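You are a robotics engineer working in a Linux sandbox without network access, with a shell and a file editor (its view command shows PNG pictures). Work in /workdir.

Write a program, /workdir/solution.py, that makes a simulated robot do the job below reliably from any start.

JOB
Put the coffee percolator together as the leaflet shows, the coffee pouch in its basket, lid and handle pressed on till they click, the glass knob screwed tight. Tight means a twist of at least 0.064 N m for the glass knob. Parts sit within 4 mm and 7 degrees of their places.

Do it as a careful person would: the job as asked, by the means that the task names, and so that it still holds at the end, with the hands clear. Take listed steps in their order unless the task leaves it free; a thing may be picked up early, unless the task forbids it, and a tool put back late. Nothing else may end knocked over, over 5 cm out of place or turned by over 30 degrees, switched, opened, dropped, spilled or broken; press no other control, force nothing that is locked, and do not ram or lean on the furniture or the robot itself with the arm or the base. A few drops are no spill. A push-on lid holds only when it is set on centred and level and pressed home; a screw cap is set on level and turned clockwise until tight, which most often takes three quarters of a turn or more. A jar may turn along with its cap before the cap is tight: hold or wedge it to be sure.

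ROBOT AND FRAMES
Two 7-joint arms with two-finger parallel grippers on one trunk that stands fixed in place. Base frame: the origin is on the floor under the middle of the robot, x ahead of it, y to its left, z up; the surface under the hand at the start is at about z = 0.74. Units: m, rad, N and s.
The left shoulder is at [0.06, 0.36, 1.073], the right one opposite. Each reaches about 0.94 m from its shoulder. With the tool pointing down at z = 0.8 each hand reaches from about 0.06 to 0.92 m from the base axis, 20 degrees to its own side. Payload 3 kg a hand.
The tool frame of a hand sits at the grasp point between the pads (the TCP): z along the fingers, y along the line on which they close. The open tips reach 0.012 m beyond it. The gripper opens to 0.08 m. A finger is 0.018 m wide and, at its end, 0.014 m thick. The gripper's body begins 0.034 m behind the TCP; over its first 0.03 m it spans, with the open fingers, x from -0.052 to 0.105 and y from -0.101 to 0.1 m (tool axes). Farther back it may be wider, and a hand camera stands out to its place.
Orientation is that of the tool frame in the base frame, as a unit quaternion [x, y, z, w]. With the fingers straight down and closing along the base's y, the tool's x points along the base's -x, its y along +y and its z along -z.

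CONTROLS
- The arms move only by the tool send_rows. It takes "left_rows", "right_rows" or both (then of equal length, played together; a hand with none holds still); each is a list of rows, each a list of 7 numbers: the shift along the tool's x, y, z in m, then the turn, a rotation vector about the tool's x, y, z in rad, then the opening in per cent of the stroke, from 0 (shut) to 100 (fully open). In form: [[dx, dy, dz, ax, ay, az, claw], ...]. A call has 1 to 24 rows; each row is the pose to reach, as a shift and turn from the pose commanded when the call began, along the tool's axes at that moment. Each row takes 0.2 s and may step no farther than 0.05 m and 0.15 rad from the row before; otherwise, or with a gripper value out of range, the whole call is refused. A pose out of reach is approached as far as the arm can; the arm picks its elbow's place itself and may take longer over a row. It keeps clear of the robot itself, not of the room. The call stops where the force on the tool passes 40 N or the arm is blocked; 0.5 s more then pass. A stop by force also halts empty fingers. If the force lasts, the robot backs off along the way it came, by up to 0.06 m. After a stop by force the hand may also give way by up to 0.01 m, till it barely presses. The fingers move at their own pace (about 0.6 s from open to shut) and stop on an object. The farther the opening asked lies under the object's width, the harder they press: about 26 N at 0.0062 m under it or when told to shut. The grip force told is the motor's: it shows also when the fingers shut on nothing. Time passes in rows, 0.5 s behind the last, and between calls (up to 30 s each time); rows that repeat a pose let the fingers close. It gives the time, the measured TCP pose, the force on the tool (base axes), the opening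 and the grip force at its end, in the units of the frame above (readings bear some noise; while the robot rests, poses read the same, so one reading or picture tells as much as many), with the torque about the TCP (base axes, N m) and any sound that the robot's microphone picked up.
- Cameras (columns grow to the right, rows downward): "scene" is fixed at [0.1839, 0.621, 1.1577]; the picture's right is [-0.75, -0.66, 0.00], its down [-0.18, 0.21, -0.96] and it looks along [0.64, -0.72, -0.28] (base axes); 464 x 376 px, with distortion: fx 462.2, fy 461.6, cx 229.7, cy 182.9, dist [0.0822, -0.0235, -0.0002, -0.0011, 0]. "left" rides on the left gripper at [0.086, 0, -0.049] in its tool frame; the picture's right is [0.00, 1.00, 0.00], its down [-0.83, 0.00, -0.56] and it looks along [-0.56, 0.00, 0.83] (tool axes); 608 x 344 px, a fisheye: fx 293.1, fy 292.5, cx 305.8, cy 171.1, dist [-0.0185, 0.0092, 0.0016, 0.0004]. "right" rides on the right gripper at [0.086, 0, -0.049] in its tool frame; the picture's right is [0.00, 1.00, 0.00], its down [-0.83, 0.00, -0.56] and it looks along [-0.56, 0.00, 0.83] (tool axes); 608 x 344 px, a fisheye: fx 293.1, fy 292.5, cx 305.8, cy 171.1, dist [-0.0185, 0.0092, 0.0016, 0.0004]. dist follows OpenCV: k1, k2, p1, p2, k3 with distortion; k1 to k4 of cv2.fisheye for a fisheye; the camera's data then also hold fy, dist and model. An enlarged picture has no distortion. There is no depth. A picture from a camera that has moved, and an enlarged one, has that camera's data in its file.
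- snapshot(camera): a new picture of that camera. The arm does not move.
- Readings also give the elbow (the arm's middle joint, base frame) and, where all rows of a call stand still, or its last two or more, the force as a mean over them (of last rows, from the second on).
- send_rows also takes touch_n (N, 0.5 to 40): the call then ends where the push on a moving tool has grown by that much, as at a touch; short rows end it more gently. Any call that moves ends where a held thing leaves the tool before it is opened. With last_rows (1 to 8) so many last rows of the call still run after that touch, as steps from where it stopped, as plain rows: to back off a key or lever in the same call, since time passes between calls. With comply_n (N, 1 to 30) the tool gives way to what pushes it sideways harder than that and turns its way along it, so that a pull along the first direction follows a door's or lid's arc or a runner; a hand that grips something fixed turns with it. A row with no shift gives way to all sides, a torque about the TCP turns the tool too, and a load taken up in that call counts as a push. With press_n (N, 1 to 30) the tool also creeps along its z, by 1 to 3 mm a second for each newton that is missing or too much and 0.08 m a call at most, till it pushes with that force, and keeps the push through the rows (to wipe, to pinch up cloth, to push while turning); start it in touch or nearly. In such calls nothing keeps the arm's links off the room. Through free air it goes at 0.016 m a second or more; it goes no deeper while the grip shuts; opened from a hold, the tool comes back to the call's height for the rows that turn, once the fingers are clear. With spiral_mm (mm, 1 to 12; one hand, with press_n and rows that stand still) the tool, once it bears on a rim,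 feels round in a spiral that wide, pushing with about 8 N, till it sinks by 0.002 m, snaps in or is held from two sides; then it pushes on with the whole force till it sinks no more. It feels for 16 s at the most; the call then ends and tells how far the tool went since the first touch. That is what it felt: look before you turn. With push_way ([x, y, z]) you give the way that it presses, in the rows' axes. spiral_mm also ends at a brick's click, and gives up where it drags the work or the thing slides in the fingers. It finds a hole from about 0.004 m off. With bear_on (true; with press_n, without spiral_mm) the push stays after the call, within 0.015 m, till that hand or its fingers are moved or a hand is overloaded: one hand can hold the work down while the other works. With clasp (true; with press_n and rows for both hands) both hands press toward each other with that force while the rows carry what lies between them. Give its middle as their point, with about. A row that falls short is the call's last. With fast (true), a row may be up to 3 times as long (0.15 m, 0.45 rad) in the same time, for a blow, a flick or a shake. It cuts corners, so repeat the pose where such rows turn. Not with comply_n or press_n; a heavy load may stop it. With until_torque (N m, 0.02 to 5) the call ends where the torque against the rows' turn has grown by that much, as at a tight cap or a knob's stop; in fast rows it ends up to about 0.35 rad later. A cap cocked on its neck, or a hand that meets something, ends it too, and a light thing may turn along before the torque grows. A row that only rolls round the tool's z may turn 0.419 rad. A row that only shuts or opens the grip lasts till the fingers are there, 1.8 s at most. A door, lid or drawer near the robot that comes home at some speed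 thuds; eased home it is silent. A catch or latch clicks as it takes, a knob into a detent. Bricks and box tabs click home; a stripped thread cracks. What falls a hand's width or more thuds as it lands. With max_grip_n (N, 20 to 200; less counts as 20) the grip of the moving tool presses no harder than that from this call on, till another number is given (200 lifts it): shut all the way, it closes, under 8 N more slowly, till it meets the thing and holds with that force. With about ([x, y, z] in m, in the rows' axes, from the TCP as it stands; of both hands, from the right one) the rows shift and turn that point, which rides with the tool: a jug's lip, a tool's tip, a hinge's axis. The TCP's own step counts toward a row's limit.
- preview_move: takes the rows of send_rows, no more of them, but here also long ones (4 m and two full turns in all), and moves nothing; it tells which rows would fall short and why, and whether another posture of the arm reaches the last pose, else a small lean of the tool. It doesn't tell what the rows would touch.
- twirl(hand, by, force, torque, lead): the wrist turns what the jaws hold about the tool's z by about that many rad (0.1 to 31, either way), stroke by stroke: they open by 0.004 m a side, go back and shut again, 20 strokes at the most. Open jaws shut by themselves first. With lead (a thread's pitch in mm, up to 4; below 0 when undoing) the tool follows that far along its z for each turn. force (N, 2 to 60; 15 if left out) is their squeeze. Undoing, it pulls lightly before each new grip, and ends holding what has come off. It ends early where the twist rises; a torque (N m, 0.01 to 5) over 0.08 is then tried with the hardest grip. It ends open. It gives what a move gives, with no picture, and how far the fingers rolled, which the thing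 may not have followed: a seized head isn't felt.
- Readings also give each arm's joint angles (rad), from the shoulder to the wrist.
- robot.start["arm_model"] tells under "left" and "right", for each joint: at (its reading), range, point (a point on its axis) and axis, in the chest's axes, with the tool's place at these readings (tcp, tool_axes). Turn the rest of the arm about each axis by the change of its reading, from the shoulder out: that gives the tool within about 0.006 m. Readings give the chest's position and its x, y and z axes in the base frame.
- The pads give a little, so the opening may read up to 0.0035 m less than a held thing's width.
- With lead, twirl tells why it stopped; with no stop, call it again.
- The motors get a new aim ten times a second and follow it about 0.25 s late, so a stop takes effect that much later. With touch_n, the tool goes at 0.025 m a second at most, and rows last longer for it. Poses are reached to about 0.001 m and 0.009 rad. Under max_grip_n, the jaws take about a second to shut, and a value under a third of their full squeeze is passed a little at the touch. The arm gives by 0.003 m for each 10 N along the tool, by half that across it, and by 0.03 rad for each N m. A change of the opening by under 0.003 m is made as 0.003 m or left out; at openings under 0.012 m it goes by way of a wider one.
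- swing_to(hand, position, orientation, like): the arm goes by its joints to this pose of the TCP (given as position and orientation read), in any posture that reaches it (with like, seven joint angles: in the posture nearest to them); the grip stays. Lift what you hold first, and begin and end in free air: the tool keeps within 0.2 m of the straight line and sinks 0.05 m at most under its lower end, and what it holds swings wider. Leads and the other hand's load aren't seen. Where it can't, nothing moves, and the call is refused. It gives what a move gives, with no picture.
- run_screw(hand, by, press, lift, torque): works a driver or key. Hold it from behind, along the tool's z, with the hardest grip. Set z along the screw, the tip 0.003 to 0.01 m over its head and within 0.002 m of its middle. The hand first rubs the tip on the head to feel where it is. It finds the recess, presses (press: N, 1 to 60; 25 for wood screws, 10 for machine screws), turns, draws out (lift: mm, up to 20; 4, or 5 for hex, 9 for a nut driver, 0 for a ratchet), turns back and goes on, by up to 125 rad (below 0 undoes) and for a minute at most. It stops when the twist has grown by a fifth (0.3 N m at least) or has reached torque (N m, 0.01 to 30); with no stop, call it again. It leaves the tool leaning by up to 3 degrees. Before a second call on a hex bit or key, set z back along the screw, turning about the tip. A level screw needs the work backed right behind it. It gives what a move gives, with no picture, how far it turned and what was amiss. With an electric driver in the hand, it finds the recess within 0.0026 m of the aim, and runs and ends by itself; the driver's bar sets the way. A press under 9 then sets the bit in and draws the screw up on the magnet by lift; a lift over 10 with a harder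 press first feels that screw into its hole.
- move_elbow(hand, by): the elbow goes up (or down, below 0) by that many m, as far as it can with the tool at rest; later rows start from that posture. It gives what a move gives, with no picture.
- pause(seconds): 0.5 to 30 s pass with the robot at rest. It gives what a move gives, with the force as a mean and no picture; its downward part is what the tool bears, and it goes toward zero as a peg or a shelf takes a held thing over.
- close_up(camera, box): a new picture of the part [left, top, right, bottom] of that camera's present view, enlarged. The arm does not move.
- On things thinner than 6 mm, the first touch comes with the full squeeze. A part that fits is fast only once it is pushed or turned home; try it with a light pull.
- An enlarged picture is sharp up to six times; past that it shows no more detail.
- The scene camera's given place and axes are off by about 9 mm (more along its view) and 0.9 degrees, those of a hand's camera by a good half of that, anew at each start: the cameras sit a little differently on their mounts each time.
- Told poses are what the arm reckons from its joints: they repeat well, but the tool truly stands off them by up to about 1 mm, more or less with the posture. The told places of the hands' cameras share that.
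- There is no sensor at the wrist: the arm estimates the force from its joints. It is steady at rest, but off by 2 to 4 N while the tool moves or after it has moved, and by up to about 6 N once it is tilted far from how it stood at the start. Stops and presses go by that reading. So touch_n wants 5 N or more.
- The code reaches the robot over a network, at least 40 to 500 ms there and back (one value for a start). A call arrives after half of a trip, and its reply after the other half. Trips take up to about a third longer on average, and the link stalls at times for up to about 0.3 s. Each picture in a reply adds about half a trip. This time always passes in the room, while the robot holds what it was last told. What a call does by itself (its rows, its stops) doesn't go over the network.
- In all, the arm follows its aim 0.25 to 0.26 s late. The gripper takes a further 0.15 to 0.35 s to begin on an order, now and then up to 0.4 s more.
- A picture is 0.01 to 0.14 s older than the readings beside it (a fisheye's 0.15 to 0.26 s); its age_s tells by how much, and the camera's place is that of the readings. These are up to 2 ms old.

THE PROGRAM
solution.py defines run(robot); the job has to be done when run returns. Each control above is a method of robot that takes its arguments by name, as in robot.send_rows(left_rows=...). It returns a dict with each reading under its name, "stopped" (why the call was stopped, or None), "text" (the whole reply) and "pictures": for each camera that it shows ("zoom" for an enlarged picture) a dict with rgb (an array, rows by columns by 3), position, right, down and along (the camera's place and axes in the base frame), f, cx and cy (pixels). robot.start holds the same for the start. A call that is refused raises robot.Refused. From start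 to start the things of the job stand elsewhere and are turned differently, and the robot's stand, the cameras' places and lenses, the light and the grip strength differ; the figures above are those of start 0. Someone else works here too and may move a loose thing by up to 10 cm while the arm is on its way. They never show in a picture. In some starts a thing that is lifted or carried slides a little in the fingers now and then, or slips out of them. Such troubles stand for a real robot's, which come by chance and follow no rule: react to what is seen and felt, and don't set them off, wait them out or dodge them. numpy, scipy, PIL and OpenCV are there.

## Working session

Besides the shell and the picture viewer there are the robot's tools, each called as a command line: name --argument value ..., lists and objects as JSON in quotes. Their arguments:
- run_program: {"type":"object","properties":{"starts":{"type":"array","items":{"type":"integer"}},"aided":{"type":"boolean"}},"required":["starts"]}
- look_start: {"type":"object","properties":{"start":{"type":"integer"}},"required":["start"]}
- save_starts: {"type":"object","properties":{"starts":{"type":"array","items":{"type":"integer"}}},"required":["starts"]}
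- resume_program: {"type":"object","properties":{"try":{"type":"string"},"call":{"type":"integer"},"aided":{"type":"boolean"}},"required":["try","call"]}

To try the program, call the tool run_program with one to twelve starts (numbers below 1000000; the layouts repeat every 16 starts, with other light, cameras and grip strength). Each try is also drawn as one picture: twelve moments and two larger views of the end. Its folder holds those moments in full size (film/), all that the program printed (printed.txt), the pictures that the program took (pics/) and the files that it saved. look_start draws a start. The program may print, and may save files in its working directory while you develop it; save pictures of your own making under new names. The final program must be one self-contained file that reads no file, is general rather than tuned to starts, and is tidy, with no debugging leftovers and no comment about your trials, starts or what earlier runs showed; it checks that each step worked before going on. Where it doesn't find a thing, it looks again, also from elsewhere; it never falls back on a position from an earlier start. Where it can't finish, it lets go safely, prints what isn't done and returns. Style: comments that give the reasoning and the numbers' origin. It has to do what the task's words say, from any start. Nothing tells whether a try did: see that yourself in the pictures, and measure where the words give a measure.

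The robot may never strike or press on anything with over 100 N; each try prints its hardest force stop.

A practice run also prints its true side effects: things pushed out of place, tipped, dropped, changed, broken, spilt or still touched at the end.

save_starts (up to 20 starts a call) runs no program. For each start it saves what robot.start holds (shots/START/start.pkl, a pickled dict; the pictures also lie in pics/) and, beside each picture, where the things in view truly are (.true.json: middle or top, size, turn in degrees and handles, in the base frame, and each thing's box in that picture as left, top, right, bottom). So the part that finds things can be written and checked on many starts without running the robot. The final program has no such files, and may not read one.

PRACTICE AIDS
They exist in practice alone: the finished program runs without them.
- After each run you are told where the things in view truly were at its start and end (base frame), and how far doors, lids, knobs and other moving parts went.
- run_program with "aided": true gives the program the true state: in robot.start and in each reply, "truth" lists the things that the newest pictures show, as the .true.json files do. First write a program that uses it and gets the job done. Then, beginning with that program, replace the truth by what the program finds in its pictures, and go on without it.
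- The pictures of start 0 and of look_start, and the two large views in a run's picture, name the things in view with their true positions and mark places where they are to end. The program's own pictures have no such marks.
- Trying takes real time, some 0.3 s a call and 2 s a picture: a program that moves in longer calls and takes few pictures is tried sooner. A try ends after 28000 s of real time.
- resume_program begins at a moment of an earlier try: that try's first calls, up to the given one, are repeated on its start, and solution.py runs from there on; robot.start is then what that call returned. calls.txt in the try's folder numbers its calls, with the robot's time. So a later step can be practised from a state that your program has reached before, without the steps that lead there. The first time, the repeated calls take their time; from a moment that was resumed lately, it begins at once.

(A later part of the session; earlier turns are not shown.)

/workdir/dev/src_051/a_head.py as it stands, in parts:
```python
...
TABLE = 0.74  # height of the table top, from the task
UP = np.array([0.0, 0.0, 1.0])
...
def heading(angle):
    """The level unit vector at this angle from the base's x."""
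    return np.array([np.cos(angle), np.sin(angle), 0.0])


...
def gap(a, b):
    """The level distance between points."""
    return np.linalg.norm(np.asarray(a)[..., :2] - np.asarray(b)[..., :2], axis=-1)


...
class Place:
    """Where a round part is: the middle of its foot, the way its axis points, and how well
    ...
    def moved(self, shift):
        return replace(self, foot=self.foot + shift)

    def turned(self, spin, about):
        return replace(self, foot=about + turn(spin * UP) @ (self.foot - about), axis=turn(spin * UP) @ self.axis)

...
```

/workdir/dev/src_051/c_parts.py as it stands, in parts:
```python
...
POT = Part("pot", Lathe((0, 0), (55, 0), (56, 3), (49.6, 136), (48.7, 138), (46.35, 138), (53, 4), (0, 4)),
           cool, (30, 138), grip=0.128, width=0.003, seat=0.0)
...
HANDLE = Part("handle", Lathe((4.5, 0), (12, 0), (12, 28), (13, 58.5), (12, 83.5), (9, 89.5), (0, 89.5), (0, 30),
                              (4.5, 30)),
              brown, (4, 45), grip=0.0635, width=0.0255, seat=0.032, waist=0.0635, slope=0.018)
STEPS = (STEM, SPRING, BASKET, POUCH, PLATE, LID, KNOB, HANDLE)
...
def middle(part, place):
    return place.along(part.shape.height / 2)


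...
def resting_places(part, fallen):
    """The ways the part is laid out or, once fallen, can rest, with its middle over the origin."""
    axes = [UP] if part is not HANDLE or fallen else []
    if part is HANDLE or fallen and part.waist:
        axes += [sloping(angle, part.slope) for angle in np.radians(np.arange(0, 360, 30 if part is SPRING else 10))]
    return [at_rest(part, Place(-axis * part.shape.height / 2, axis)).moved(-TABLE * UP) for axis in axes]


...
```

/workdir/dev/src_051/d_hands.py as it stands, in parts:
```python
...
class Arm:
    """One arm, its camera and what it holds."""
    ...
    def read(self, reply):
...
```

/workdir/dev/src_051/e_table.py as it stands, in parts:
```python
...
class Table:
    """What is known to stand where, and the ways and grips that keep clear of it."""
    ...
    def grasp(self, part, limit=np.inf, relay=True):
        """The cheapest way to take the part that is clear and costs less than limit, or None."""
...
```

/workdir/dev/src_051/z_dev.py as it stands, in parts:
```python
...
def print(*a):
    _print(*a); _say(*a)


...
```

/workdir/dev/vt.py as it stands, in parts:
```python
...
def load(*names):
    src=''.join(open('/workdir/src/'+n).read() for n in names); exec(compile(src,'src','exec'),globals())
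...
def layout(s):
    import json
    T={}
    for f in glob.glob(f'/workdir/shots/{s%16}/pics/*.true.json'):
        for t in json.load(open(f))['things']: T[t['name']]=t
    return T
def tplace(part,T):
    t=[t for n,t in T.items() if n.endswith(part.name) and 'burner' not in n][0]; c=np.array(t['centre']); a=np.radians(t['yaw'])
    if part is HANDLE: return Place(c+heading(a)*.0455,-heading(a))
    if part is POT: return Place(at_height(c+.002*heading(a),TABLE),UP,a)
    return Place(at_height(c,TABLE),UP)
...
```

run_program --starts '[200,201,202,203,204,205,206,207,208,209,210,211]'

```text
start 200: the program ran to its end; ended at 908 s after 471 calls; force stops 0; side effects: none; picture: runs/052_start200/film.png
truly, at the start (base frame, m): percolator pot middle [0.694, -0.003, 0.809], turned -66.0 degrees; pump stem middle [0.793, 0.163, 0.811], turned 123.0 degrees; basket spring middle [0.827, -0.158, 0.749], turned -172.0 degrees; coffee basket middle [0.679, 0.17, 0.76], turned -93.0 degrees; coffee pouch middle [0.841, 0.29, 0.753], turned -142.0 degrees; spreader plate middle [0.629, -0.295, 0.748], turned 71.0 degrees; percolator lid middle [0.796, -0.316, 0.756], turned -66.0 degrees; glass knob middle [0.574, -0.155, 0.756], turned -77.0 degrees; wooden handle middle [0.737, -0.502, 0.753], turned -33.0 degrees
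truly, at the end (base frame, m): percolator pot middle [0.704, -0.001, 0.809], turned -105.0 degrees; pump stem middle [0.703, -0.004, 0.815], turned 159.0 degrees; basket spring middle [0.704, -0.003, 0.815], turned 65.0 degrees; coffee basket middle [0.703, -0.004, 0.844], turned 17.0 degrees; coffee pouch middle [0.703, -0.004, 0.84], turned -114.0 degrees; spreader plate middle [0.703, -0.004, 0.872], turned -50.0 degrees; percolator lid middle [0.704, -0.004, 0.887], turned 175.0 degrees; glass knob middle [0.704, -0.004, 0.913], turned -27.0 degrees; wooden handle middle [0.681, -0.087, 0.817], turned -103.0 degrees; burner grate middle [0.735, 0.728, 0.965], turned 0.0 degrees; burner cap middle [0.734, 0.728, 0.954], turned 0.0 degrees
truly, parts that move: red gift box left inner wall turns from 90 (shut) to 0 (open) degrees: -0 at the start, -0 to -0 on the way, -0 at the end; red gift box left wall top turns from 90 (shut) to 0 (open) degrees: -0 at the start, -0 to -0 on the way, -0 at the end; red gift box left outer wall turns from 90 (shut) to 0 (open) degrees: -0 at the start, -0 to -0 on the way, -0 at the end; red gift box left back ear turns from 90 (shut) to 0 (open) degrees: 0 at the start, 0 to 0 on the way, 0 at the end; red gift box left front ear turns from 90 (shut) to 0 (open) degrees: -0 at the start, -0 to -0 on the way, -0 at the end; red gift box left lid wing turns from 90 (shut) to 0 (open) degrees: 0 at the start, 0 to 0 on the way, 0 at the end
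The percolator is put together.

start 201: the program ran to its end; ended at 1148 s after 576 calls; force stops 0; side effects: none; picture: runs/052_start201/film.png
truly, at the start (base frame, m): percolator pot middle [0.788, 0.045, 0.809], turned -9.0 degrees; pump stem middle [0.828, -0.211, 0.811], turned -37.0 degrees; basket spring middle [0.792, 0.174, 0.749], turned -135.0 degrees; coffee basket middle [0.717, 0.289, 0.76], turned -127.0 degrees; coffee pouch middle [0.622, 0.029, 0.753], turned -172.0 degrees; spreader plate middle [0.617, -0.071, 0.748], turned -87.0 degrees; percolator lid middle [0.67, -0.409, 0.756], turned 93.0 degrees; glass knob middle [0.794, -0.382, 0.756], turned -103.0 degrees; wooden handle middle [0.697, -0.196, 0.753], turned 131.0 degrees
truly, at the end (base frame, m): percolator pot middle [0.655, 0.1, 0.809], turned -84.0 degrees; pump stem middle [0.654, 0.098, 0.815], turned 169.0 degrees; basket spring middle [0.655, 0.098, 0.815], turned 162.0 degrees; coffee basket middle [0.655, 0.097, 0.844], turned -50.0 degrees; coffee pouch middle [0.654, 0.097, 0.84], turned -63.0 degrees; spreader plate middle [0.655, 0.098, 0.872], turned 55.0 degrees; percolator lid middle [0.655, 0.098, 0.887], turned -46.0 degrees; glass knob middle [0.655, 0.098, 0.913], turned -125.0 degrees; wooden handle middle [0.664, 0.012, 0.817], turned -104.0 degrees; burner grate middle [0.735, 0.728, 0.965], turned 0.0 degrees; burner cap middle [0.734, 0.728, 0.954], turned 0.0 degrees
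truly, parts that move: red gift box left inner wall turns from 90 (shut) to 0 (open) degrees: -0 at the start, -0 to -0 on the way, -0 at the end; red gift box left wall top turns from 90 (shut) to 0 (open) degrees: -0 at the start, -0 to -0 on the way, -0 at the end; red gift box left outer wall turns from 90 (shut) to 0 (open) degrees: -0 at the start, -0 to -0 on the way, -0 at the end; red gift box left front ear turns from 90 (shut) to 0 (open) degrees: -0 at the start, -0 to -0 on the way, -0 at the end; red gift box left back ear turns from 90 (shut) to 0 (open) degrees: 0 at the start, 0 to 0 on the way, 0 at the end
Trouble: the plate is not in the fingers.
The percolator is put together.

start 202: the program ran to its end; ended at 1171 s after 528 calls; force stops 0; side effects: none; picture: runs/052_start202/film.png
truly, at the start (base frame, m): percolator pot middle [0.77, -0.089, 0.809], turned -21.0 degrees; pump stem middle [0.667, 0.201, 0.811], turned 175.0 degrees; basket spring middle [0.796, 0.277, 0.749], turned -8.0 degrees; coffee basket middle [0.595, 0.006, 0.76], turned -7.0 degrees; coffee pouch middle [0.774, 0.165, 0.753], turned -74.0 degrees; spreader plate middle [0.601, -0.358, 0.748], turned 35.0 degrees; percolator lid middle [0.741, -0.312, 0.756], turned 13.0 degrees; glass knob middle [0.706, -0.439, 0.756], turned 26.0 degrees; wooden handle middle [0.843, -0.36, 0.753], turned -71.0 degrees
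truly, at the end (base frame, m): percolator pot middle [0.645, 0.002, 0.809], turned -101.0 degrees; pump stem middle [0.645, 0.0, 0.815], turned 170.0 degrees; basket spring middle [0.645, 0.0, 0.815], turned -20.0 degrees; coffee basket middle [0.645, 0.0, 0.844], turned 64.0 degrees; coffee pouch middle [0.644, 0.001, 0.84], turned -64.0 degrees; spreader plate middle [0.645, -0.001, 0.872], turned -131.0 degrees; percolator lid middle [0.644, 0.0, 0.887], turned -111.0 degrees; glass knob middle [0.644, 0.0, 0.913], turned 118.0 degrees; wooden handle middle [0.628, -0.084, 0.817], turned -106.0 degrees; burner grate middle [0.735, 0.728, 0.965], turned 0.0 degrees
truly, parts that move: red gift box left inner wall turns from 90 (shut) to 0 (open) degrees: -0 at the start, -0 to -0 on the way, -0 at the end; red gift box left wall top turns from 90 (shut) to 0 (open) degrees: -0 at the start, -0 to -0 on the way, -0 at the end; red gift box left outer wall turns from 90 (shut) to 0 (open) degrees: -0 at the start, -0 to -0 on the way, -0 at the end; red gift box left back ear turns from 90 (shut) to 0 (open) degrees: 0 at the start, 0 to 0 on the way, 0 at the end; red gift box left front ear turns from 90 (shut) to 0 (open) degrees: -0 at the start, -0 to -0 on the way, -0 at the end; red gift box left lid wing turns from 90 (shut) to 0 (open) degrees: 0 at the start, 0 to 0 on the way, 0 at the end
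Trouble: the fingers shut on 0 mm, which isn't the basket.
The percolator is put together.

start 203: the program ran to its end; ended at 901 s after 472 calls; force stops 0; side effects: none; picture: runs/052_start203/film.png
truly, at the start (base frame, m): percolator pot middle [0.777, -0.155, 0.809], turned -9.0 degrees; pump stem middle [0.851, 0.008, 0.811], turned -28.0 degrees; basket spring middle [0.74, -0.023, 0.749], turned -3.0 degrees; coffee basket middle [0.695, 0.085, 0.76], turned -8.0 degrees; coffee pouch middle [0.706, 0.256, 0.753], turned 151.0 degrees; spreader plate middle [0.571, -0.196, 0.748], turned -48.0 degrees; percolator lid middle [0.733, -0.318, 0.756], turned -154.0 degrees; glass knob middle [0.861, -0.426, 0.756], turned 158.0 degrees; wooden handle middle [0.695, -0.451, 0.753], turned -102.0 degrees
truly, at the end (base frame, m): percolator pot middle [0.621, -0.07, 0.809], turned -89.0 degrees; pump stem middle [0.621, -0.073, 0.815], turned -46.0 degrees; basket spring middle [0.622, -0.073, 0.815], turned 128.0 degrees; coffee basket middle [0.621, -0.073, 0.844], turned 35.0 degrees; coffee pouch middle [0.622, -0.074, 0.84], turned 147.0 degrees; spreader plate middle [0.621, -0.073, 0.872], turned -155.0 degrees; percolator lid middle [0.621, -0.072, 0.887], turned 62.0 degrees; glass knob middle [0.621, -0.072, 0.913], turned -114.0 degrees; wooden handle middle [0.622, -0.158, 0.817], turned -107.0 degrees; burner grate middle [0.735, 0.728, 0.965], turned 0.0 degrees; burner cap middle [0.734, 0.728, 0.954], turned 0.0 degrees
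truly, parts that move: red gift box left inner wall turns from 90 (shut) to 0 (open) degrees: -0 at the start, -0 to -0 on the way, -0 at the end; red gift box left wall top turns from 90 (shut) to 0 (open) degrees: -0 at the start, -0 to -0 on the way, -0 at the end; red gift box left back ear turns from 90 (shut) to 0 (open) degrees: 0 at the start, 0 to 0 on the way, 0 at the end; red gift box left lid wing turns from 90 (shut) to 0 (open) degrees: 0 at the start, 0 to 0 on the way, 0 at the end; red gift box left outer wall turns from 90 (shut) to 0 (open) degrees: -0 at the start, -0 to -0 on the way, -0 at the end; red gift box left front ear turns from 90 (shut) to 0 (open) degrees: -0 at the start, -0 to -0 on the way, -0 at the end
Trouble: the fingers shut on 0 mm, which isn't the plate.
The percolator is put together.

start 204: the program ran to its end; ended at 955 s after 463 calls; force stops 0; side effects: none; picture: runs/052_start204/film.png
truly, at the start (base frame, m): percolator pot middle [0.688, -0.04, 0.809], turned -155.0 degrees; pump stem middle [0.595, 0.155, 0.811], turned -50.0 degrees; basket spring middle [0.626, 0.231, 0.749], turned 160.0 degrees; coffee basket middle [0.758, 0.133, 0.76], turned 94.0 degrees; coffee pouch middle [0.635, 0.335, 0.753], turned -78.0 degrees; spreader plate middle [0.609, -0.261, 0.748], turned -60.0 degrees; percolator lid middle [0.742, -0.259, 0.756], turned 8.0 degrees; glass knob middle [0.828, -0.348, 0.756], turned -91.0 degrees; wooden handle middle [0.571, -0.377, 0.753], turned -91.0 degrees
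truly, at the end (base frame, m): percolator pot middle [0.685, -0.04, 0.809], turned -105.0 degrees; pump stem middle [0.685, -0.042, 0.815], turned 160.0 degrees; basket spring middle [0.685, -0.043, 0.815], turned -66.0 degrees; coffee basket middle [0.685, -0.042, 0.844], turned -125.0 degrees; coffee pouch middle [0.687, -0.041, 0.84], turned 94.0 degrees; spreader plate middle [0.685, -0.042, 0.872], turned -157.0 degrees; percolator lid middle [0.685, -0.042, 0.887], turned -136.0 degrees; glass knob middle [0.685, -0.042, 0.913], turned 135.0 degrees; wooden handle middle [0.663, -0.125, 0.817], turned -103.0 degrees; burner grate middle [0.735, 0.728, 0.965], turned 0.0 degrees; burner cap middle [0.734, 0.728, 0.954], turned 0.0 degrees
truly, parts that move: red gift box left inner wall turns from 90 (shut) to 0 (open) degrees: -0 at the start, -0 to -0 on the way, -0 at the end; red gift box left wall top turns from 90 (shut) to 0 (open) degrees: -0 at the start, -0 to -0 on the way, -0 at the end
Trouble: the lid is not in the fingers.
The percolator is put together.

start 205: the program ran to its end; ended at 966 s after 537 calls; force stops 0; side effects: none; picture: runs/052_start205/film.png
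truly, at the start (base frame, m): percolator pot middle [0.741, -0.049, 0.809], turned 119.0 degrees; pump stem middle [0.751, 0.122, 0.811], turned 140.0 degrees; basket spring middle [0.629, 0.168, 0.749], turned -16.0 degrees; coffee basket middle [0.687, 0.298, 0.76], turned -138.0 degrees; coffee pouch middle [0.872, 0.16, 0.753], turned -165.0 degrees; spreader plate middle [0.642, -0.35, 0.748], turned 174.0 degrees; percolator lid middle [0.797, -0.258, 0.756], turned 176.0 degrees; glass knob middle [0.582, -0.098, 0.756], turned -134.0 degrees; wooden handle middle [0.752, -0.383, 0.753], turned -6.0 degrees
truly, at the end (base frame, m): percolator pot middle [0.654, 0.023, 0.809], turned -96.0 degrees; pump stem middle [0.654, 0.021, 0.815], turned -5.0 degrees; basket spring middle [0.654, 0.021, 0.815], turned -57.0 degrees; coffee basket middle [0.655, 0.021, 0.844], turned 140.0 degrees; coffee pouch middle [0.655, 0.021, 0.84], turned 44.0 degrees; spreader plate middle [0.655, 0.021, 0.872], turned -111.0 degrees; percolator lid middle [0.654, 0.021, 0.887], turned -90.0 degrees; glass knob middle [0.654, 0.021, 0.913], turned 21.0 degrees; wooden handle middle [0.644, -0.064, 0.817], turned -82.0 degrees; burner grate middle [0.735, 0.728, 0.965], turned 0.0 degrees; burner cap middle [0.734, 0.728, 0.954], turned 0.0 degrees
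truly, parts that move: red gift box left inner wall turns from 90 (shut) to 0 (open) degrees: -0 at the start, -0 to -0 on the way, -0 at the end; red gift box left wall top turns from 90 (shut) to 0 (open) degrees: -0 at the start, -0 to -0 on the way, -0 at the end; red gift box left outer wall turns from 90 (shut) to 0 (open) degrees: -0 at the start, -0 to -0 on the way, -0 at the end; red gift box left back ear turns from 90 (shut) to 0 (open) degrees: 0 at the start, 0 to 0 on the way, 0 at the end
Trouble: the basket is not in the fingers.
Trouble: the handle doesn't click home.
The percolator is put together.

start 206: the program ran to its end; ended at 1080 s after 483 calls; force stops 0; side effects: none; picture: runs/052_start206/film.png
truly, at the start (base frame, m): percolator pot middle [0.765, -0.029, 0.809], turned -72.0 degrees; pump stem middle [0.606, -0.149, 0.811], turned -22.0 degrees; basket spring middle [0.845, 0.28, 0.749], turned 140.0 degrees; coffee basket middle [0.67, 0.211, 0.76], turned -153.0 degrees; coffee pouch middle [0.808, 0.178, 0.753], turned -161.0 degrees; spreader plate middle [0.707, -0.311, 0.748], turned 41.0 degrees; percolator lid middle [0.837, -0.339, 0.756], turned -90.0 degrees; glass knob middle [0.697, -0.46, 0.756], turned 6.0 degrees; wooden handle middle [0.796, -0.426, 0.753], turned -36.0 degrees
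truly, at the end (base frame, m): percolator pot middle [0.652, 0.022, 0.809], turned -104.0 degrees; pump stem middle [0.651, 0.019, 0.815], turned -110.0 degrees; basket spring middle [0.652, 0.018, 0.815], turned -178.0 degrees; coffee basket middle [0.651, 0.019, 0.844], turned -135.0 degrees; coffee pouch middle [0.651, 0.018, 0.84], turned -129.0 degrees; spreader plate middle [0.652, 0.019, 0.872], turned -62.0 degrees; percolator lid middle [0.652, 0.02, 0.887], turned -175.0 degrees; glass knob middle [0.652, 0.02, 0.913], turned 37.0 degrees; wooden handle middle [0.63, -0.063, 0.817], turned -106.0 degrees; burner grate middle [0.735, 0.728, 0.965], turned 0.0 degrees; burner cap middle [0.734, 0.728, 0.954], turned 0.0 degrees
truly, parts that move: red gift box left inner wall turns from 90 (shut) to 0 (open) degrees: -0 at the start, -0 to -0 on the way, -0 at the end; red gift box left wall top turns from 90 (shut) to 0 (open) degrees: -0 at the start, -0 to -0 on the way, -0 at the end; red gift box left outer wall turns from 90 (shut) to 0 (open) degrees: -0 at the start, -0 to -0 on the way, -0 at the end; red gift box left back ear turns from 90 (shut) to 0 (open) degrees: 0 at the start, 0 to 0 on the way, 0 at the end; red gift box left front ear turns from 90 (shut) to 0 (open) degrees: -0 at the start, -0 to -0 on the way, -0 at the end; red gift box left lid wing turns from 90 (shut) to 0 (open) degrees: 0 at the start, 0 to 0 on the way, 0 at the end
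The percolator is put together.

start 207: the program ran to its end; ended at 2807 s after 1236 calls; force stops 0; side effects: none; picture: runs/052_start207/film.png
truly, at the start (base frame, m): percolator pot middle [0.658, -0.363, 0.809], turned 75.0 degrees; pump stem middle [0.792, 0.07, 0.811], turned -55.0 degrees; basket spring middle [0.719, -0.024, 0.749], turned 48.0 degrees; coffee basket middle [0.597, 0.127, 0.76], turned -150.0 degrees; coffee pouch middle [0.648, 0.255, 0.753], turned 82.0 degrees; spreader plate middle [0.823, -0.296, 0.748], turned -110.0 degrees; percolator lid middle [0.83, -0.447, 0.756], turned -37.0 degrees; glass knob middle [0.737, -0.117, 0.756], turned -11.0 degrees; wooden handle middle [0.855, -0.029, 0.753], turned -143.0 degrees
truly, at the end (base frame, m): percolator pot middle [0.646, -0.088, 0.809], turned -103.0 degrees; pump stem middle [0.646, -0.089, 0.815], turned -170.0 degrees; basket spring middle [0.646, -0.088, 0.815], turned 54.0 degrees; coffee basket middle [0.646, -0.089, 0.844], turned 127.0 degrees; coffee pouch middle [0.646, -0.09, 0.84], turned -16.0 degrees; spreader plate middle [0.646, -0.089, 0.872], turned 28.0 degrees; percolator lid middle [0.645, -0.09, 0.887], turned 88.0 degrees; glass knob middle [0.645, -0.09, 0.913], turned -148.0 degrees; wooden handle middle [0.924, 0.036, 0.753], turned -53.0 degrees; burner grate middle [0.735, 0.678, 0.965], turned 0.0 degrees; burner cap middle [0.734, 0.678, 0.954], turned 0.0 degrees
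truly, parts that move: red gift box left inner wall turns from 90 (shut) to 0 (open) degrees: -0 at the start, -0 to -0 on the way, -0 at the end; red gift box left wall top turns from 90 (shut) to 0 (open) degrees: -0 at the start, -0 to -0 on the way, -0 at the end; red gift box left back ear turns from 90 (shut) to 0 (open) degrees: 0 at the start, 0 to 0 on the way, 0 at the end
Trouble: the plate is not in the fingers.
Trouble: the handle is not where it was seen.
Trouble: no hand gets at the handle.
Trouble: no hand gets at the handle.
Trouble: no hand gets at the handle.
Trouble: no hand gets at the handle.
Trouble: no hand gets at the handle.
Trouble: the handle is not where it was seen.
Trouble: the handle is nowhere to be seen.
Trouble: the handle is nowhere to be seen.
Trouble: the handle is nowhere to be seen.
Trouble: the handle is nowhere to be seen.
Trouble: the handle is nowhere to be seen.
Not fitted: handle.

start 208: the program ran to its end; ended at 1231 s after 565 calls; force stops 0; side effects: none; picture: runs/052_start208/film.png
truly, at the start (base frame, m): percolator pot middle [0.68, -0.021, 0.809], turned 46.0 degrees; pump stem middle [0.736, 0.21, 0.811], turned 137.0 degrees; basket spring middle [0.709, 0.136, 0.749], turned 103.0 degrees; coffee basket middle [0.864, 0.112, 0.76], turned -179.0 degrees; coffee pouch middle [0.848, 0.255, 0.753], turned 118.0 degrees; spreader plate middle [0.619, -0.358, 0.748], turned 165.0 degrees; percolator lid middle [0.758, -0.317, 0.756], turned -27.0 degrees; glass knob middle [0.704, -0.452, 0.756], turned 92.0 degrees; wooden handle middle [0.854, -0.064, 0.753], turned 90.0 degrees
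truly, at the end (base frame, m): percolator pot middle [0.634, -0.041, 0.809], turned -104.0 degrees; pump stem middle [0.633, -0.044, 0.815], turned 72.0 degrees; basket spring middle [0.634, -0.045, 0.815], turned 59.0 degrees; coffee basket middle [0.633, -0.045, 0.844], turned 4.0 degrees; coffee pouch middle [0.634, -0.046, 0.84], turned 30.0 degrees; spreader plate middle [0.634, -0.044, 0.872], turned -69.0 degrees; percolator lid middle [0.633, -0.043, 0.887], turned 113.0 degrees; glass knob middle [0.633, -0.043, 0.913], turned -6.0 degrees; wooden handle middle [0.612, -0.126, 0.817], turned -129.0 degrees; burner grate middle [0.735, 0.728, 0.965], turned 0.0 degrees; burner cap middle [0.734, 0.728, 0.954], turned 0.0 degrees
truly, parts that move: red gift box left inner wall turns from 90 (shut) to 0 (open) degrees: -0 at the start, -0 to -0 on the way, -0 at the end; red gift box left wall top turns from 90 (shut) to 0 (open) degrees: -0 at the start, -0 to -0 on the way, -0 at the end; red gift box left outer wall turns from 90 (shut) to 0 (open) degrees: -0 at the start, -0 to -0 on the way, -0 at the end; red gift box left back ear turns from 90 (shut) to 0 (open) degrees: 0 at the start, 0 to 0 on the way, 0 at the end; red gift box left front ear turns from 90 (shut) to 0 (open) degrees: -0 at the start, -0 to -0 on the way, -0 at the end; red gift box left lid wing turns from 90 (shut) to 0 (open) degrees: 0 at the start, 0 to 0 on the way, 0 at the end
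Trouble: the fingers shut on 0 mm, which isn't the basket.
Trouble: the basket is not in the fingers.
The percolator is put together.

start 209: the program ran to its end; ended at 857 s after 455 calls; force stops 0; side effects: none; picture: runs/052_start209/film.png
truly, at the start (base frame, m): percolator pot middle [0.771, -0.012, 0.809], turned -47.0 degrees; pump stem middle [0.598, 0.026, 0.811], turned -23.0 degrees; basket spring middle [0.733, 0.147, 0.749], turned -54.0 degrees; coffee basket middle [0.619, 0.191, 0.76], turned 45.0 degrees; coffee pouch middle [0.847, 0.199, 0.753], turned 144.0 degrees; spreader plate middle [0.721, -0.269, 0.748], turned 118.0 degrees; percolator lid middle [0.902, -0.393, 0.756], turned 2.0 degrees; glass knob middle [0.736, -0.395, 0.756], turned 19.0 degrees; wooden handle middle [0.618, -0.224, 0.753], turned 80.0 degrees
truly, at the end (base frame, m): percolator pot middle [0.725, -0.012, 0.809], turned -123.0 degrees; pump stem middle [0.724, -0.013, 0.815], turned 27.0 degrees; basket spring middle [0.724, -0.012, 0.815], turned -16.0 degrees; coffee basket middle [0.724, -0.012, 0.844], turned 124.0 degrees; coffee pouch middle [0.724, -0.011, 0.84], turned 139.0 degrees; spreader plate middle [0.725, -0.013, 0.872], turned -14.0 degrees; percolator lid middle [0.723, -0.014, 0.887], turned 176.0 degrees; glass knob middle [0.723, -0.014, 0.913], turned -11.0 degrees; wooden handle middle [0.677, -0.086, 0.817], turned -103.0 degrees; burner grate middle [0.735, 0.728, 0.965], turned 0.0 degrees; burner cap middle [0.734, 0.728, 0.954], turned 0.0 degrees
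truly, parts that move: red gift box left inner wall turns from 90 (shut) to 0 (open) degrees: -0 at the start, -0 to -0 on the way, -0 at the end; red gift box left lid wing turns from 90 (shut) to 0 (open) degrees: 0 at the start, 0 to 0 on the way, 0 at the end; red gift box left wall top turns from 90 (shut) to 0 (open) degrees: -0 at the start, -0 to -0 on the way, -0 at the end; red gift box left back ear turns from 90 (shut) to 0 (open) degrees: 0 at the start, 0 to 0 on the way, 0 at the end; red gift box left outer wall turns from 90 (shut) to 0 (open) degrees: -0 at the start, -0 to -0 on the way, -0 at the end
The percolator is put together.

start 210: the program ran to its end; ended at 2117 s after 900 calls; force stops 0; side effects: none; picture: runs/052_start210/film.png
truly, at the start (base frame, m): percolator pot middle [0.695, -0.063, 0.809], turned -7.0 degrees; pump stem middle [0.767, 0.091, 0.811], turned -100.0 degrees; basket spring middle [0.845, -0.007, 0.749], turned -70.0 degrees; coffee basket middle [0.691, 0.241, 0.76], turned -136.0 degrees; coffee pouch middle [0.606, 0.067, 0.753], turned -77.0 degrees; spreader plate middle [0.807, -0.446, 0.748], turned 122.0 degrees; percolator lid middle [0.812, -0.249, 0.756], turned 86.0 degrees; glass knob middle [0.712, -0.261, 0.756], turned 53.0 degrees; wooden handle middle [0.616, -0.388, 0.753], turned -23.0 degrees
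truly, at the end (base frame, m): percolator pot middle [0.717, 0.0, 0.809], turned -13.0 degrees; pump stem middle [0.72, 0.0, 0.815], turned -32.0 degrees; basket spring middle [0.916, 0.045, 0.749], turned -67.0 degrees; coffee basket middle [0.691, 0.241, 0.76], turned -136.0 degrees; coffee pouch middle [0.606, 0.067, 0.753], turned -77.0 degrees; spreader plate middle [0.807, -0.446, 0.748], turned 122.0 degrees; percolator lid middle [0.812, -0.249, 0.756], turned 86.0 degrees; glass knob middle [0.712, -0.261, 0.756], turned 53.0 degrees; wooden handle middle [0.616, -0.388, 0.753], turned -23.0 degrees; burner grate middle [0.735, 0.728, 0.965], turned 0.0 degrees; burner cap middle [0.734, 0.728, 0.954], turned 0.0 degrees
truly, parts that move: red gift box left inner wall turns from 90 (shut) to 0 (open) degrees: -0 at the start, -0 to -0 on the way, -0 at the end; red gift box left wall top turns from 90 (shut) to 0 (open) degrees: -0 at the start, -0 to -0 on the way, -0 at the end
Trouble: the fingers shut on 0 mm, which isn't the spring.
Trouble: no hand gets at the spring.
Trouble: no hand gets at the spring.
Trouble: no hand gets at the spring.
Trouble: the spring is nowhere to be seen.
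Trouble: no hand gets at the spring.
Trouble: the spring is nowhere to be seen.
Trouble: the spring is nowhere to be seen.
Trouble: the spring is nowhere to be seen.
Trouble: the spring is nowhere to be seen.
Trouble: no hand gets at the spring.
Trouble: the spring is nowhere to be seen.
Not fitted: spring, basket, pouch, plate, lid, knob, handle.

start 211: the program ran to its end; ended at 971 s after 466 calls; force stops 0; side effects: none; picture: runs/052_start211/film.png
truly, at the start (base frame, m): percolator pot middle [0.779, 0.019, 0.809], turned 57.0 degrees; pump stem middle [0.604, -0.047, 0.811], turned 18.0 degrees; basket spring middle [0.625, 0.034, 0.749], turned -47.0 degrees; coffee basket middle [0.629, 0.247, 0.76], turned -44.0 degrees; coffee pouch middle [0.795, 0.218, 0.753], turned 143.0 degrees; spreader plate middle [0.705, -0.161, 0.748], turned -9.0 degrees; percolator lid middle [0.762, -0.299, 0.756], turned -98.0 degrees; glass knob middle [0.896, -0.346, 0.756], turned 52.0 degrees; wooden handle middle [0.707, -0.429, 0.753], turned -19.0 degrees
truly, at the end (base frame, m): percolator pot middle [0.716, -0.021, 0.809], turned -105.0 degrees; pump stem middle [0.716, -0.023, 0.815], turned 77.0 degrees; basket spring middle [0.716, -0.022, 0.815], turned -33.0 degrees; coffee basket middle [0.716, -0.023, 0.844], turned -46.0 degrees; coffee pouch middle [0.715, -0.023, 0.84], turned 71.0 degrees; spreader plate middle [0.716, -0.023, 0.872], turned 10.0 degrees; percolator lid middle [0.715, -0.023, 0.887], turned 18.0 degrees; glass knob middle [0.715, -0.023, 0.913], turned 72.0 degrees; wooden handle middle [0.693, -0.106, 0.817], turned -99.0 degrees; burner grate middle [0.735, 0.728, 0.965], turned 0.0 degrees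; burner cap middle [0.734, 0.728, 0.954], turned 0.0 degrees
truly, parts that move: red gift box left inner wall turns from 90 (shut) to 0 (open) degrees: -0 at the start, -0 to -0 on the way, -0 at the end; red gift box left wall top turns from 90 (shut) to 0 (open) degrees: -0 at the start, -0 to -0 on the way, -0 at the end; red gift box left outer wall turns from 90 (shut) to 0 (open) degrees: -0 at the start, -0 to -0 on the way, -0 at the end; red gift box left back ear turns from 90 (shut) to 0 (open) degrees: 0 at the start, 0 to 0 on the way, 0 at the end; red gift box left front ear turns from 90 (shut) to 0 (open) degrees: -0 at the start, -0 to -0 on the way, -0 at the end
The percolator is put together.
```

View /workdir/runs/052_start210/film.png

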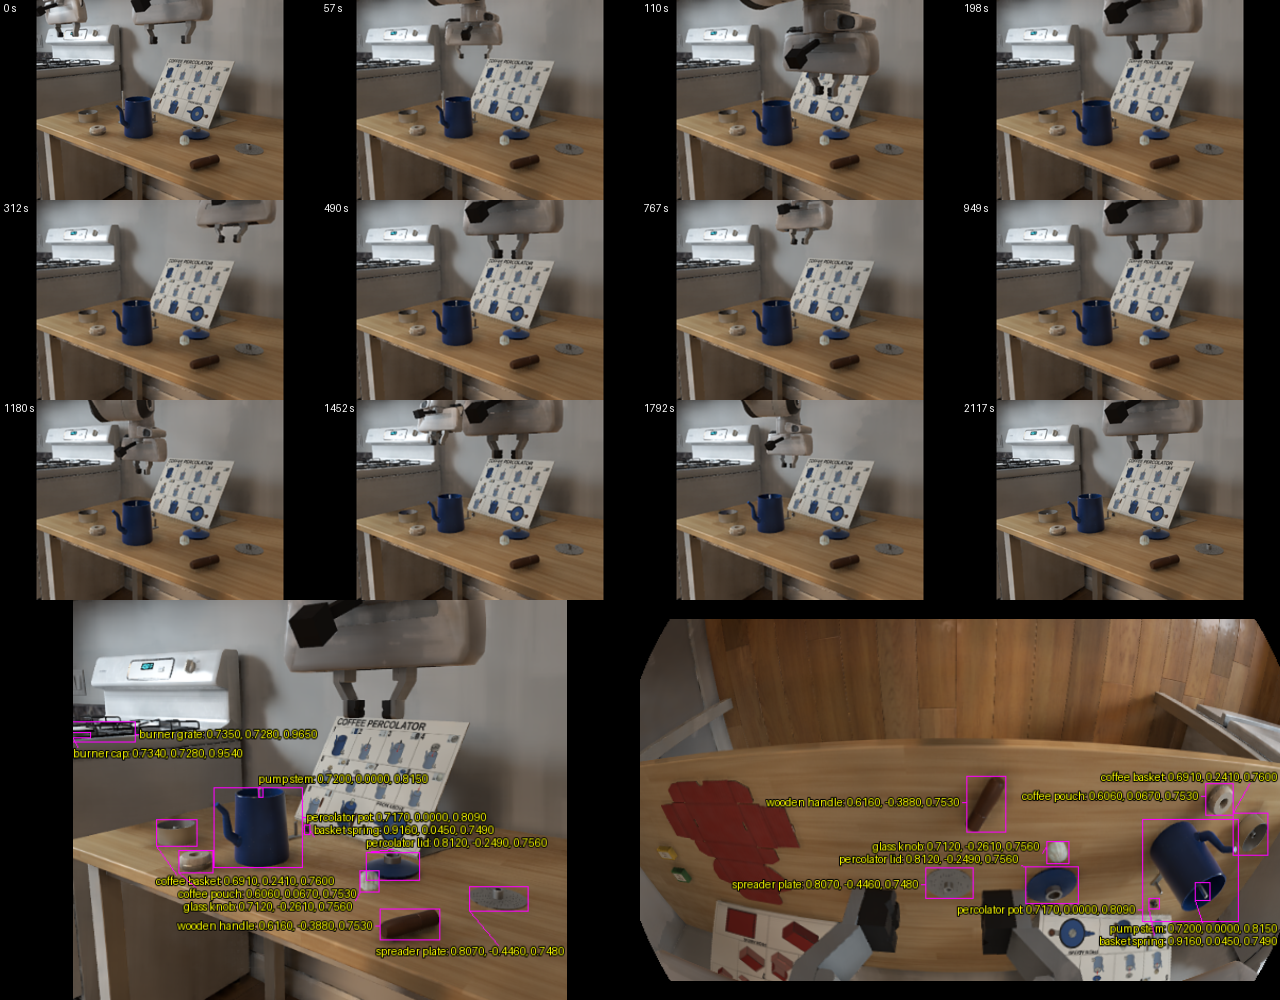

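```bash
cd /workdir
sed -n 1,60p dev/plansim.py | cut -c1-220
```

```text
"""plansim.py first last [mode]: the planner with perfect sight and moves. mode: plain | worker | slip | random"""
exec(open('/workdir/dev/vt.py').read())
WALLS=pickle.load(open('/workdir/dev/walls.pkl','rb'))
def leaflet(x,y): return np.array([x+.06,y,.99])+grid((.06,.17,0),.006)
def free(world,part,place,margin=.008):
    sk=part.shape.surface(place) if part is not POT else None
    w=copy(world); w.places={**world.places,part:place}; sk=w.skin(part)
    low=sk[sk[:,2]<TABLE+.01]
    return low[:,0].min()>.535 and -.58<place.foot[1]<.37 and Relief(world.without(part).obstacles(),margin).headroom(sk)>-.001
def inreach(part,place,arms,r=.86): return min(gap(middle(part,place),a.shoulder) for a in arms)<r
class SimArm(Arm):
    def follow(s,goals,step=0):
        for g in goals: assert s.spare_reach(g)>0, ('reach',g)
        s.pose=goals[-1]
    def settle(s,g,t): s.pose=g
    def feel(s,z,**k): s.pose=replace(s.pose,position=at_height(s.pose.position,z))
    def set_jaws(s,o,**k): s.opening=o; s.width=o
    def grip(s,part,place,skin,span): s.opening=0; s.note_grip(part,place,skin,span); del s.job.world.places[part]
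    def release(s):
        w=s.job.world.after(s,s.pose); s.job.world.places,s.job.world.yaw=w.places,w.yaw; s.job.out.append('->%s(%.2f,%.2f)'%(s.part.name[:3],*middle(s.part,w.places[s.part])[:2])); Arm.release(s)
    def rest(s): pass
    def unwind(s): pass
class Sim(Job):
    def __init__(s,seed,mode):
        s.robot=type('R',(),dict(Refused=KeyboardInterrupt)); s.rng=rng=np.random.default_rng(seed); s.out=[]; s.picks=0
        s.arms=s.left,s.right=[SimArm(FakeRobot,h) for h in('left','right')]
        for a in s.arms: a.job=s
        s.troubles=(Mishap,); s.table=Table(s.arms); s.world=w=Table(s.arms); w.front=.53; w.fitted=s.table.fitted
        T=layout(seed); w.walls=WALLS.get(seed%16,leaflet(.95,0))
        if mode=='random':
            w.walls=leaflet(rng.uniform(.9,.97),rng.uniform(-.1,.1))
            Y=dict(pot=(-.36,.05),stem=(-.22,.22),spring=(-.17,.28),basket=(0,.31),pouch=(-.02,.34),plate=(-.45,-.07),lid=(-.47,-.25),knob=(-.53,-.1),handle=(-.55,-.03))
            for p in (POT,*STEPS):
                while 1:
                    c=np.array([rng.uniform(.66,.79) if p is POT else rng.uniform(.57,.9),rng.uniform(*Y[p.name]),0]); w.yaw=rng.uniform(-3,3) if p is POT else w.yaw
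                    q=resting_places(p,False); q=q[rng.integers(len(q))].moved(c+TABLE*UP)
                    if free(w,p,q,.03) and inreach(p,q,s.arms,.8 if p is POT else .86): w.places[p]=q; break
        else:
            for p in (POT,*STEPS): w.places[p]=at_rest(p,tplace(p,T))
            w.yaw=tplace(POT,T).match
        allp=(POT,*STEPS)
        s.moves={allp[k] for k in rng.integers(9,size=2)} if mode in('worker','random') else set()
        s.slips={STEPS[k] for k in rng.integers(8,size=2)} if mode in('slip','random') else set()
        s.potmove=STEPS[rng.integers(8)] if mode in ('worker','random') and rng.random()<.3 else None
    def worker(s,part):
        for _ in range(200):
            q=s.world.places[part].moved(s.rng.uniform(.06,.1)*heading(s.rng.uniform(0,7)))
            if free(s.world,part,q) and inreach(part,q,s.arms):
                s.world.places[part]=q; s.out.append('MOVED %s(%.2f,%.2f)'%(part.name[:3],*middle(part,q)[:2])); raise Mishap('moved')
    def search(s,part):
        s.table.places,s.table.yaw,s.table.walls,s.table.front={p:replace(q,match=1.) for p,q in s.world.places.items()},s.world.yaw,s.world.walls,.53; return True
    def calibrate(s,arm):
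        if POT in s.moves: s.moves.discard(POT); s.worker(POT)
        g=gap(arm.shoulder,s.world.places[POT].foot)
        if g>.87: raise Mishap('calib')
        if g>.8: s.out.append('FARCAL%.2f'%g)
        arm.calibrated=True
    def find(s,arm,part):
        if part in s.moves: s.moves.discard(part); s.worker(part)
        s.table.places[part]=s.world.places[part]; return s.table.places[part]
```

```bash
cd /workdir && cat dev/vt.py | cut -c1-200 | head -30; cat > dev/far.py <<'EOF'
exec(open('/workdir/dev/vt.py').read())
import glob,re
arms=[Arm(FakeRobot,h) for h in('left','right')]
for a in arms: a.calibrated=True
lim={}
for p in STEPS:
    out=[]
    for ang in ([0] if p is not HANDLE else [0,.5,1.0,1.57]):
        for d in np.arange(.95,.8,-.002):
            t=Table(arms); t.places[POT]=Place(np.array([.62,-.3,TABLE]),UP)
            c=arms[0].shoulder+d*heading(-.2); c[2]=TABLE
            q=resting_places(p,False)[0].turned(ang-.2,np.zeros(3)).moved(c); t.places[p]=q
            if t.grasp(p): out.append(round(d,3)); break
    lim[p]=np.mean(out); print(p.name,out)
D=lambda c:min(gap(c,a.shoulder) for a in arms)
rng=np.random.default_rng(0)
tot={p.name:[] for p in STEPS}
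for s in range(16):
    T=layout(s); row=[]
    for p in STEPS:
        c=middle(p,tplace(p,T))
        P=[c+rng.uniform(.05,.1)*heading(rng.uniform(0,7)) for _ in range(1000)]
        ok=[q for q in P if q[0]<.93]
        f=np.mean([D(q)>lim[p] for q in ok]); tot[p.name].append(f)
        if D(c)>.8: row.append('%s %.3f(%.2f,%.2f) %.2f'%(p.name,D(c),c[0],c[1],f))
    print(s,row)
print({k:round(np.mean(v),3) for k,v in tot.items()})
EOF
python3 dev/far.py
```

```text
import sys,pickle,glob,time,re
import numpy as np,cv2
np.set_printoptions(precision=4,suppress=True,linewidth=170)
def load(*names):
    src=''.join(open('/workdir/src/'+n).read() for n in names); exec(compile(src,'src','exec'),globals())
import os
load(*sorted(f for f in os.listdir('/workdir/src') if re.match(r'[a-y]_.*\.py$',f)))
def draw(view,items,size=608,tag=''):
    k=size/view.picture['rgb'].shape[1]
    im=cv2.resize(view.picture['rgb'],None,fx=k,fy=k,interpolation=cv2.INTER_CUBIC if k>1 else cv2.INTER_AREA)
    for shape,place,*scr in items:
        P,W=visible_edges(view,shape,place,7*view.pixel_size(place.foot)/k,scr[0] if scr else ())
        if not len(P): continue
        f,n,s=view.nearest_edges(P,W,1.8)
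        for u,ss in zip(view.pixels(P),s):
            cv2.circle(im,tuple(np.round(((u+.5)*k-.5)*16).astype(int).tolist()),10,(0,255,0) if ss>.25 else (255,0,0),-1,cv2.LINE_AA,4)
    cv2.putText(im,tag,(4,16),0,0.5,(255,255,0)); return im
def show(ims,cols,out='/tmp/a.png'):
    h=max(i.shape[0] for i in ims); w=max(i.shape[1] for i in ims)
    M=np.zeros((h*((len(ims)+cols-1)//cols),w*cols,3),np.uint8)
    for k,i in enumerate(ims): M[k//cols*h:k//cols*h+i.shape[0],k%cols*w:k%cols*w+i.shape[1]]=i
    cv2.imwrite(out,M[...,::-1])
def truth(e,k):
    return [t for t in e['r']['truth'] if t['name'].endswith(k) and 'burner' not in t['name']][0]
def log(run): return pickle.load(open(glob.glob('/workdir/runs/'+run)[0]+'/log.pkl','rb'))
class FakeRobot:
    start=pickle.load(open('/workdir/shots/0/start.pkl','rb'))
def mkview(e,mount=np.zeros(6)):
    a=Arm(FakeRobot,e['cam']); a.read(e['r']); return View(e['pic'],mount,hand_screen(a.pose,a.width))
def layout(s):
stem [np.float64(0.902)]
spring [np.float64(0.874)]
basket [np.float64(0.88)]
pouch [np.float64(0.876)]
plate [np.float64(0.876)]
lid [np.float64(0.88)]
knob [np.float64(0.876)]
handle [np.float64(0.908), np.float64(0.906), np.float64(0.898), np.float64(0.858)]
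0 ['basket 0.841(0.86,0.11) 0.27', 'handle 0.848(0.85,-0.06) 0.28']
1 ['pouch 0.803(0.85,0.20) 0.06', 'lid 0.843(0.90,-0.39) 0.00']
2 ['spring 0.861(0.84,-0.01) 0.38']
3 ['knob 0.836(0.90,-0.35) 0.00']
4 ['stem 0.857(0.86,0.06) 0.18']
5 ['spring 0.815(0.80,0.02) 0.15']
6 ['handle 0.820(0.86,-0.19) 0.01']
7 ['stem 0.830(0.86,0.13) 0.03']
8 []
9 []
10 []
11 ['stem 0.866(0.85,0.01) 0.22', 'knob 0.804(0.86,-0.43) 0.00']
12 []
13 ['pouch 0.836(0.87,0.16) 0.20']
14 []
15 ['handle 0.860(0.85,-0.03) 0.29']
{'stem': np.float64(0.027), 'spring': np.float64(0.038), 'basket': np.float64(0.017), 'pouch': np.float64(0.017), 'plate': np.float64(0.0), 'lid': np.float64(0.0), 'knob': np.float64(0.0), 'handle': np.float64(0.036)}
```

```bash
cd /workdir && python3 - <<'EOF'
import pickle,glob,re,numpy as np
n=0;N=0
for d in sorted(glob.glob('runs/026_*')+glob.glob('runs/030_*')+glob.glob('runs/040_*')+glob.glob('runs/051_*')):
    try: S=pickle.load(open(d+'/surveys.pkl','rb'))
    except Exception as e: continue
    N+=1
    txt=open(d+'/dev.txt').read()
    picks=[(int(c),p) for c,p in re.findall(r'\[(\d+) \d+s\] picked (\w+)',txt)]
    for a,b in zip(S,S[1:]):
        for k,t in b['truth'].items():
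            if k in a['truth'] and k.split()[-1] in 'pot stem spring basket pouch plate lid knob handle'.split():
                c0,c1=np.array(a['truth'][k]['centre']),np.array(t['centre'])
                if np.linalg.norm(c1-c0)>.03 and not any(a['call']<=c<=b['call'] and k.endswith(p) for c,p in picks) and k.split()[-1] not in b['fitted']:
                    n+=1; print(d[5:],k.split()[-1],c0[:2],c1[:2],'%.3f'%np.linalg.norm(c1-c0),'dir %.0f'%np.degrees(np.arctan2(*(c1-c0)[1::-1])),'r %.3f'%np.hypot(*c1[:2]),'yaw',a['truth'][k]['yaw'],t['yaw'])
print(n,N)
EOF
```

```text
030_start32 spring [0.709 0.136] [0.676 0.176] 0.052 dir 130 r 0.699 yaw 103.0 99.0
030_start32 handle [ 0.854 -0.064] [ 0.911 -0.04 ] 0.062 dir 23 r 0.912 yaw 90.0 -169.0
030_start35 spring [0.625 0.034] [0.665 0.081] 0.062 dir 50 r 0.670 yaw -47.0 -57.0
030_start40 spring [ 0.827 -0.158] [ 0.786 -0.087] 0.082 dir 120 r 0.791 yaw -172.0 172.0
030_start43 basket [0.695 0.085] [0.685 0.035] 0.051 dir -101 r 0.686 yaw -8.0 -9.0
030_start47 pot [ 0.658 -0.363] [ 0.715 -0.423] 0.083 dir -46 r 0.831 yaw 75.0 74.0
040_start18 pouch [0.606 0.067] [0.675 0.018] 0.085 dir -35 r 0.675 yaw -77.0 -70.0
040_start22 basket [0.646 0.275] [0.66  0.334] 0.061 dir 77 r 0.740 yaw 10.0 12.0
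040_start49 spring [0.733 0.147] [0.707 0.079] 0.073 dir -111 r 0.711 yaw -54.0 -70.0
040_start55 handle [ 0.624 -0.14 ] [ 0.6   -0.094] 0.052 dir 118 r 0.607 yaw -53.0 -143.0
051_start59 pot [ 0.777 -0.155] [ 0.679 -0.177] 0.100 dir -167 r 0.702 yaw -9.0 -10.0
051_start65 pot [ 0.771 -0.012] [0.774 0.083] 0.095 dir 88 r 0.778 yaw -47.0 -49.0
051_start66 spring [ 0.845 -0.007] [ 0.867 -0.055] 0.053 dir -65 r 0.869 yaw -70.0 -61.0
13 36
```

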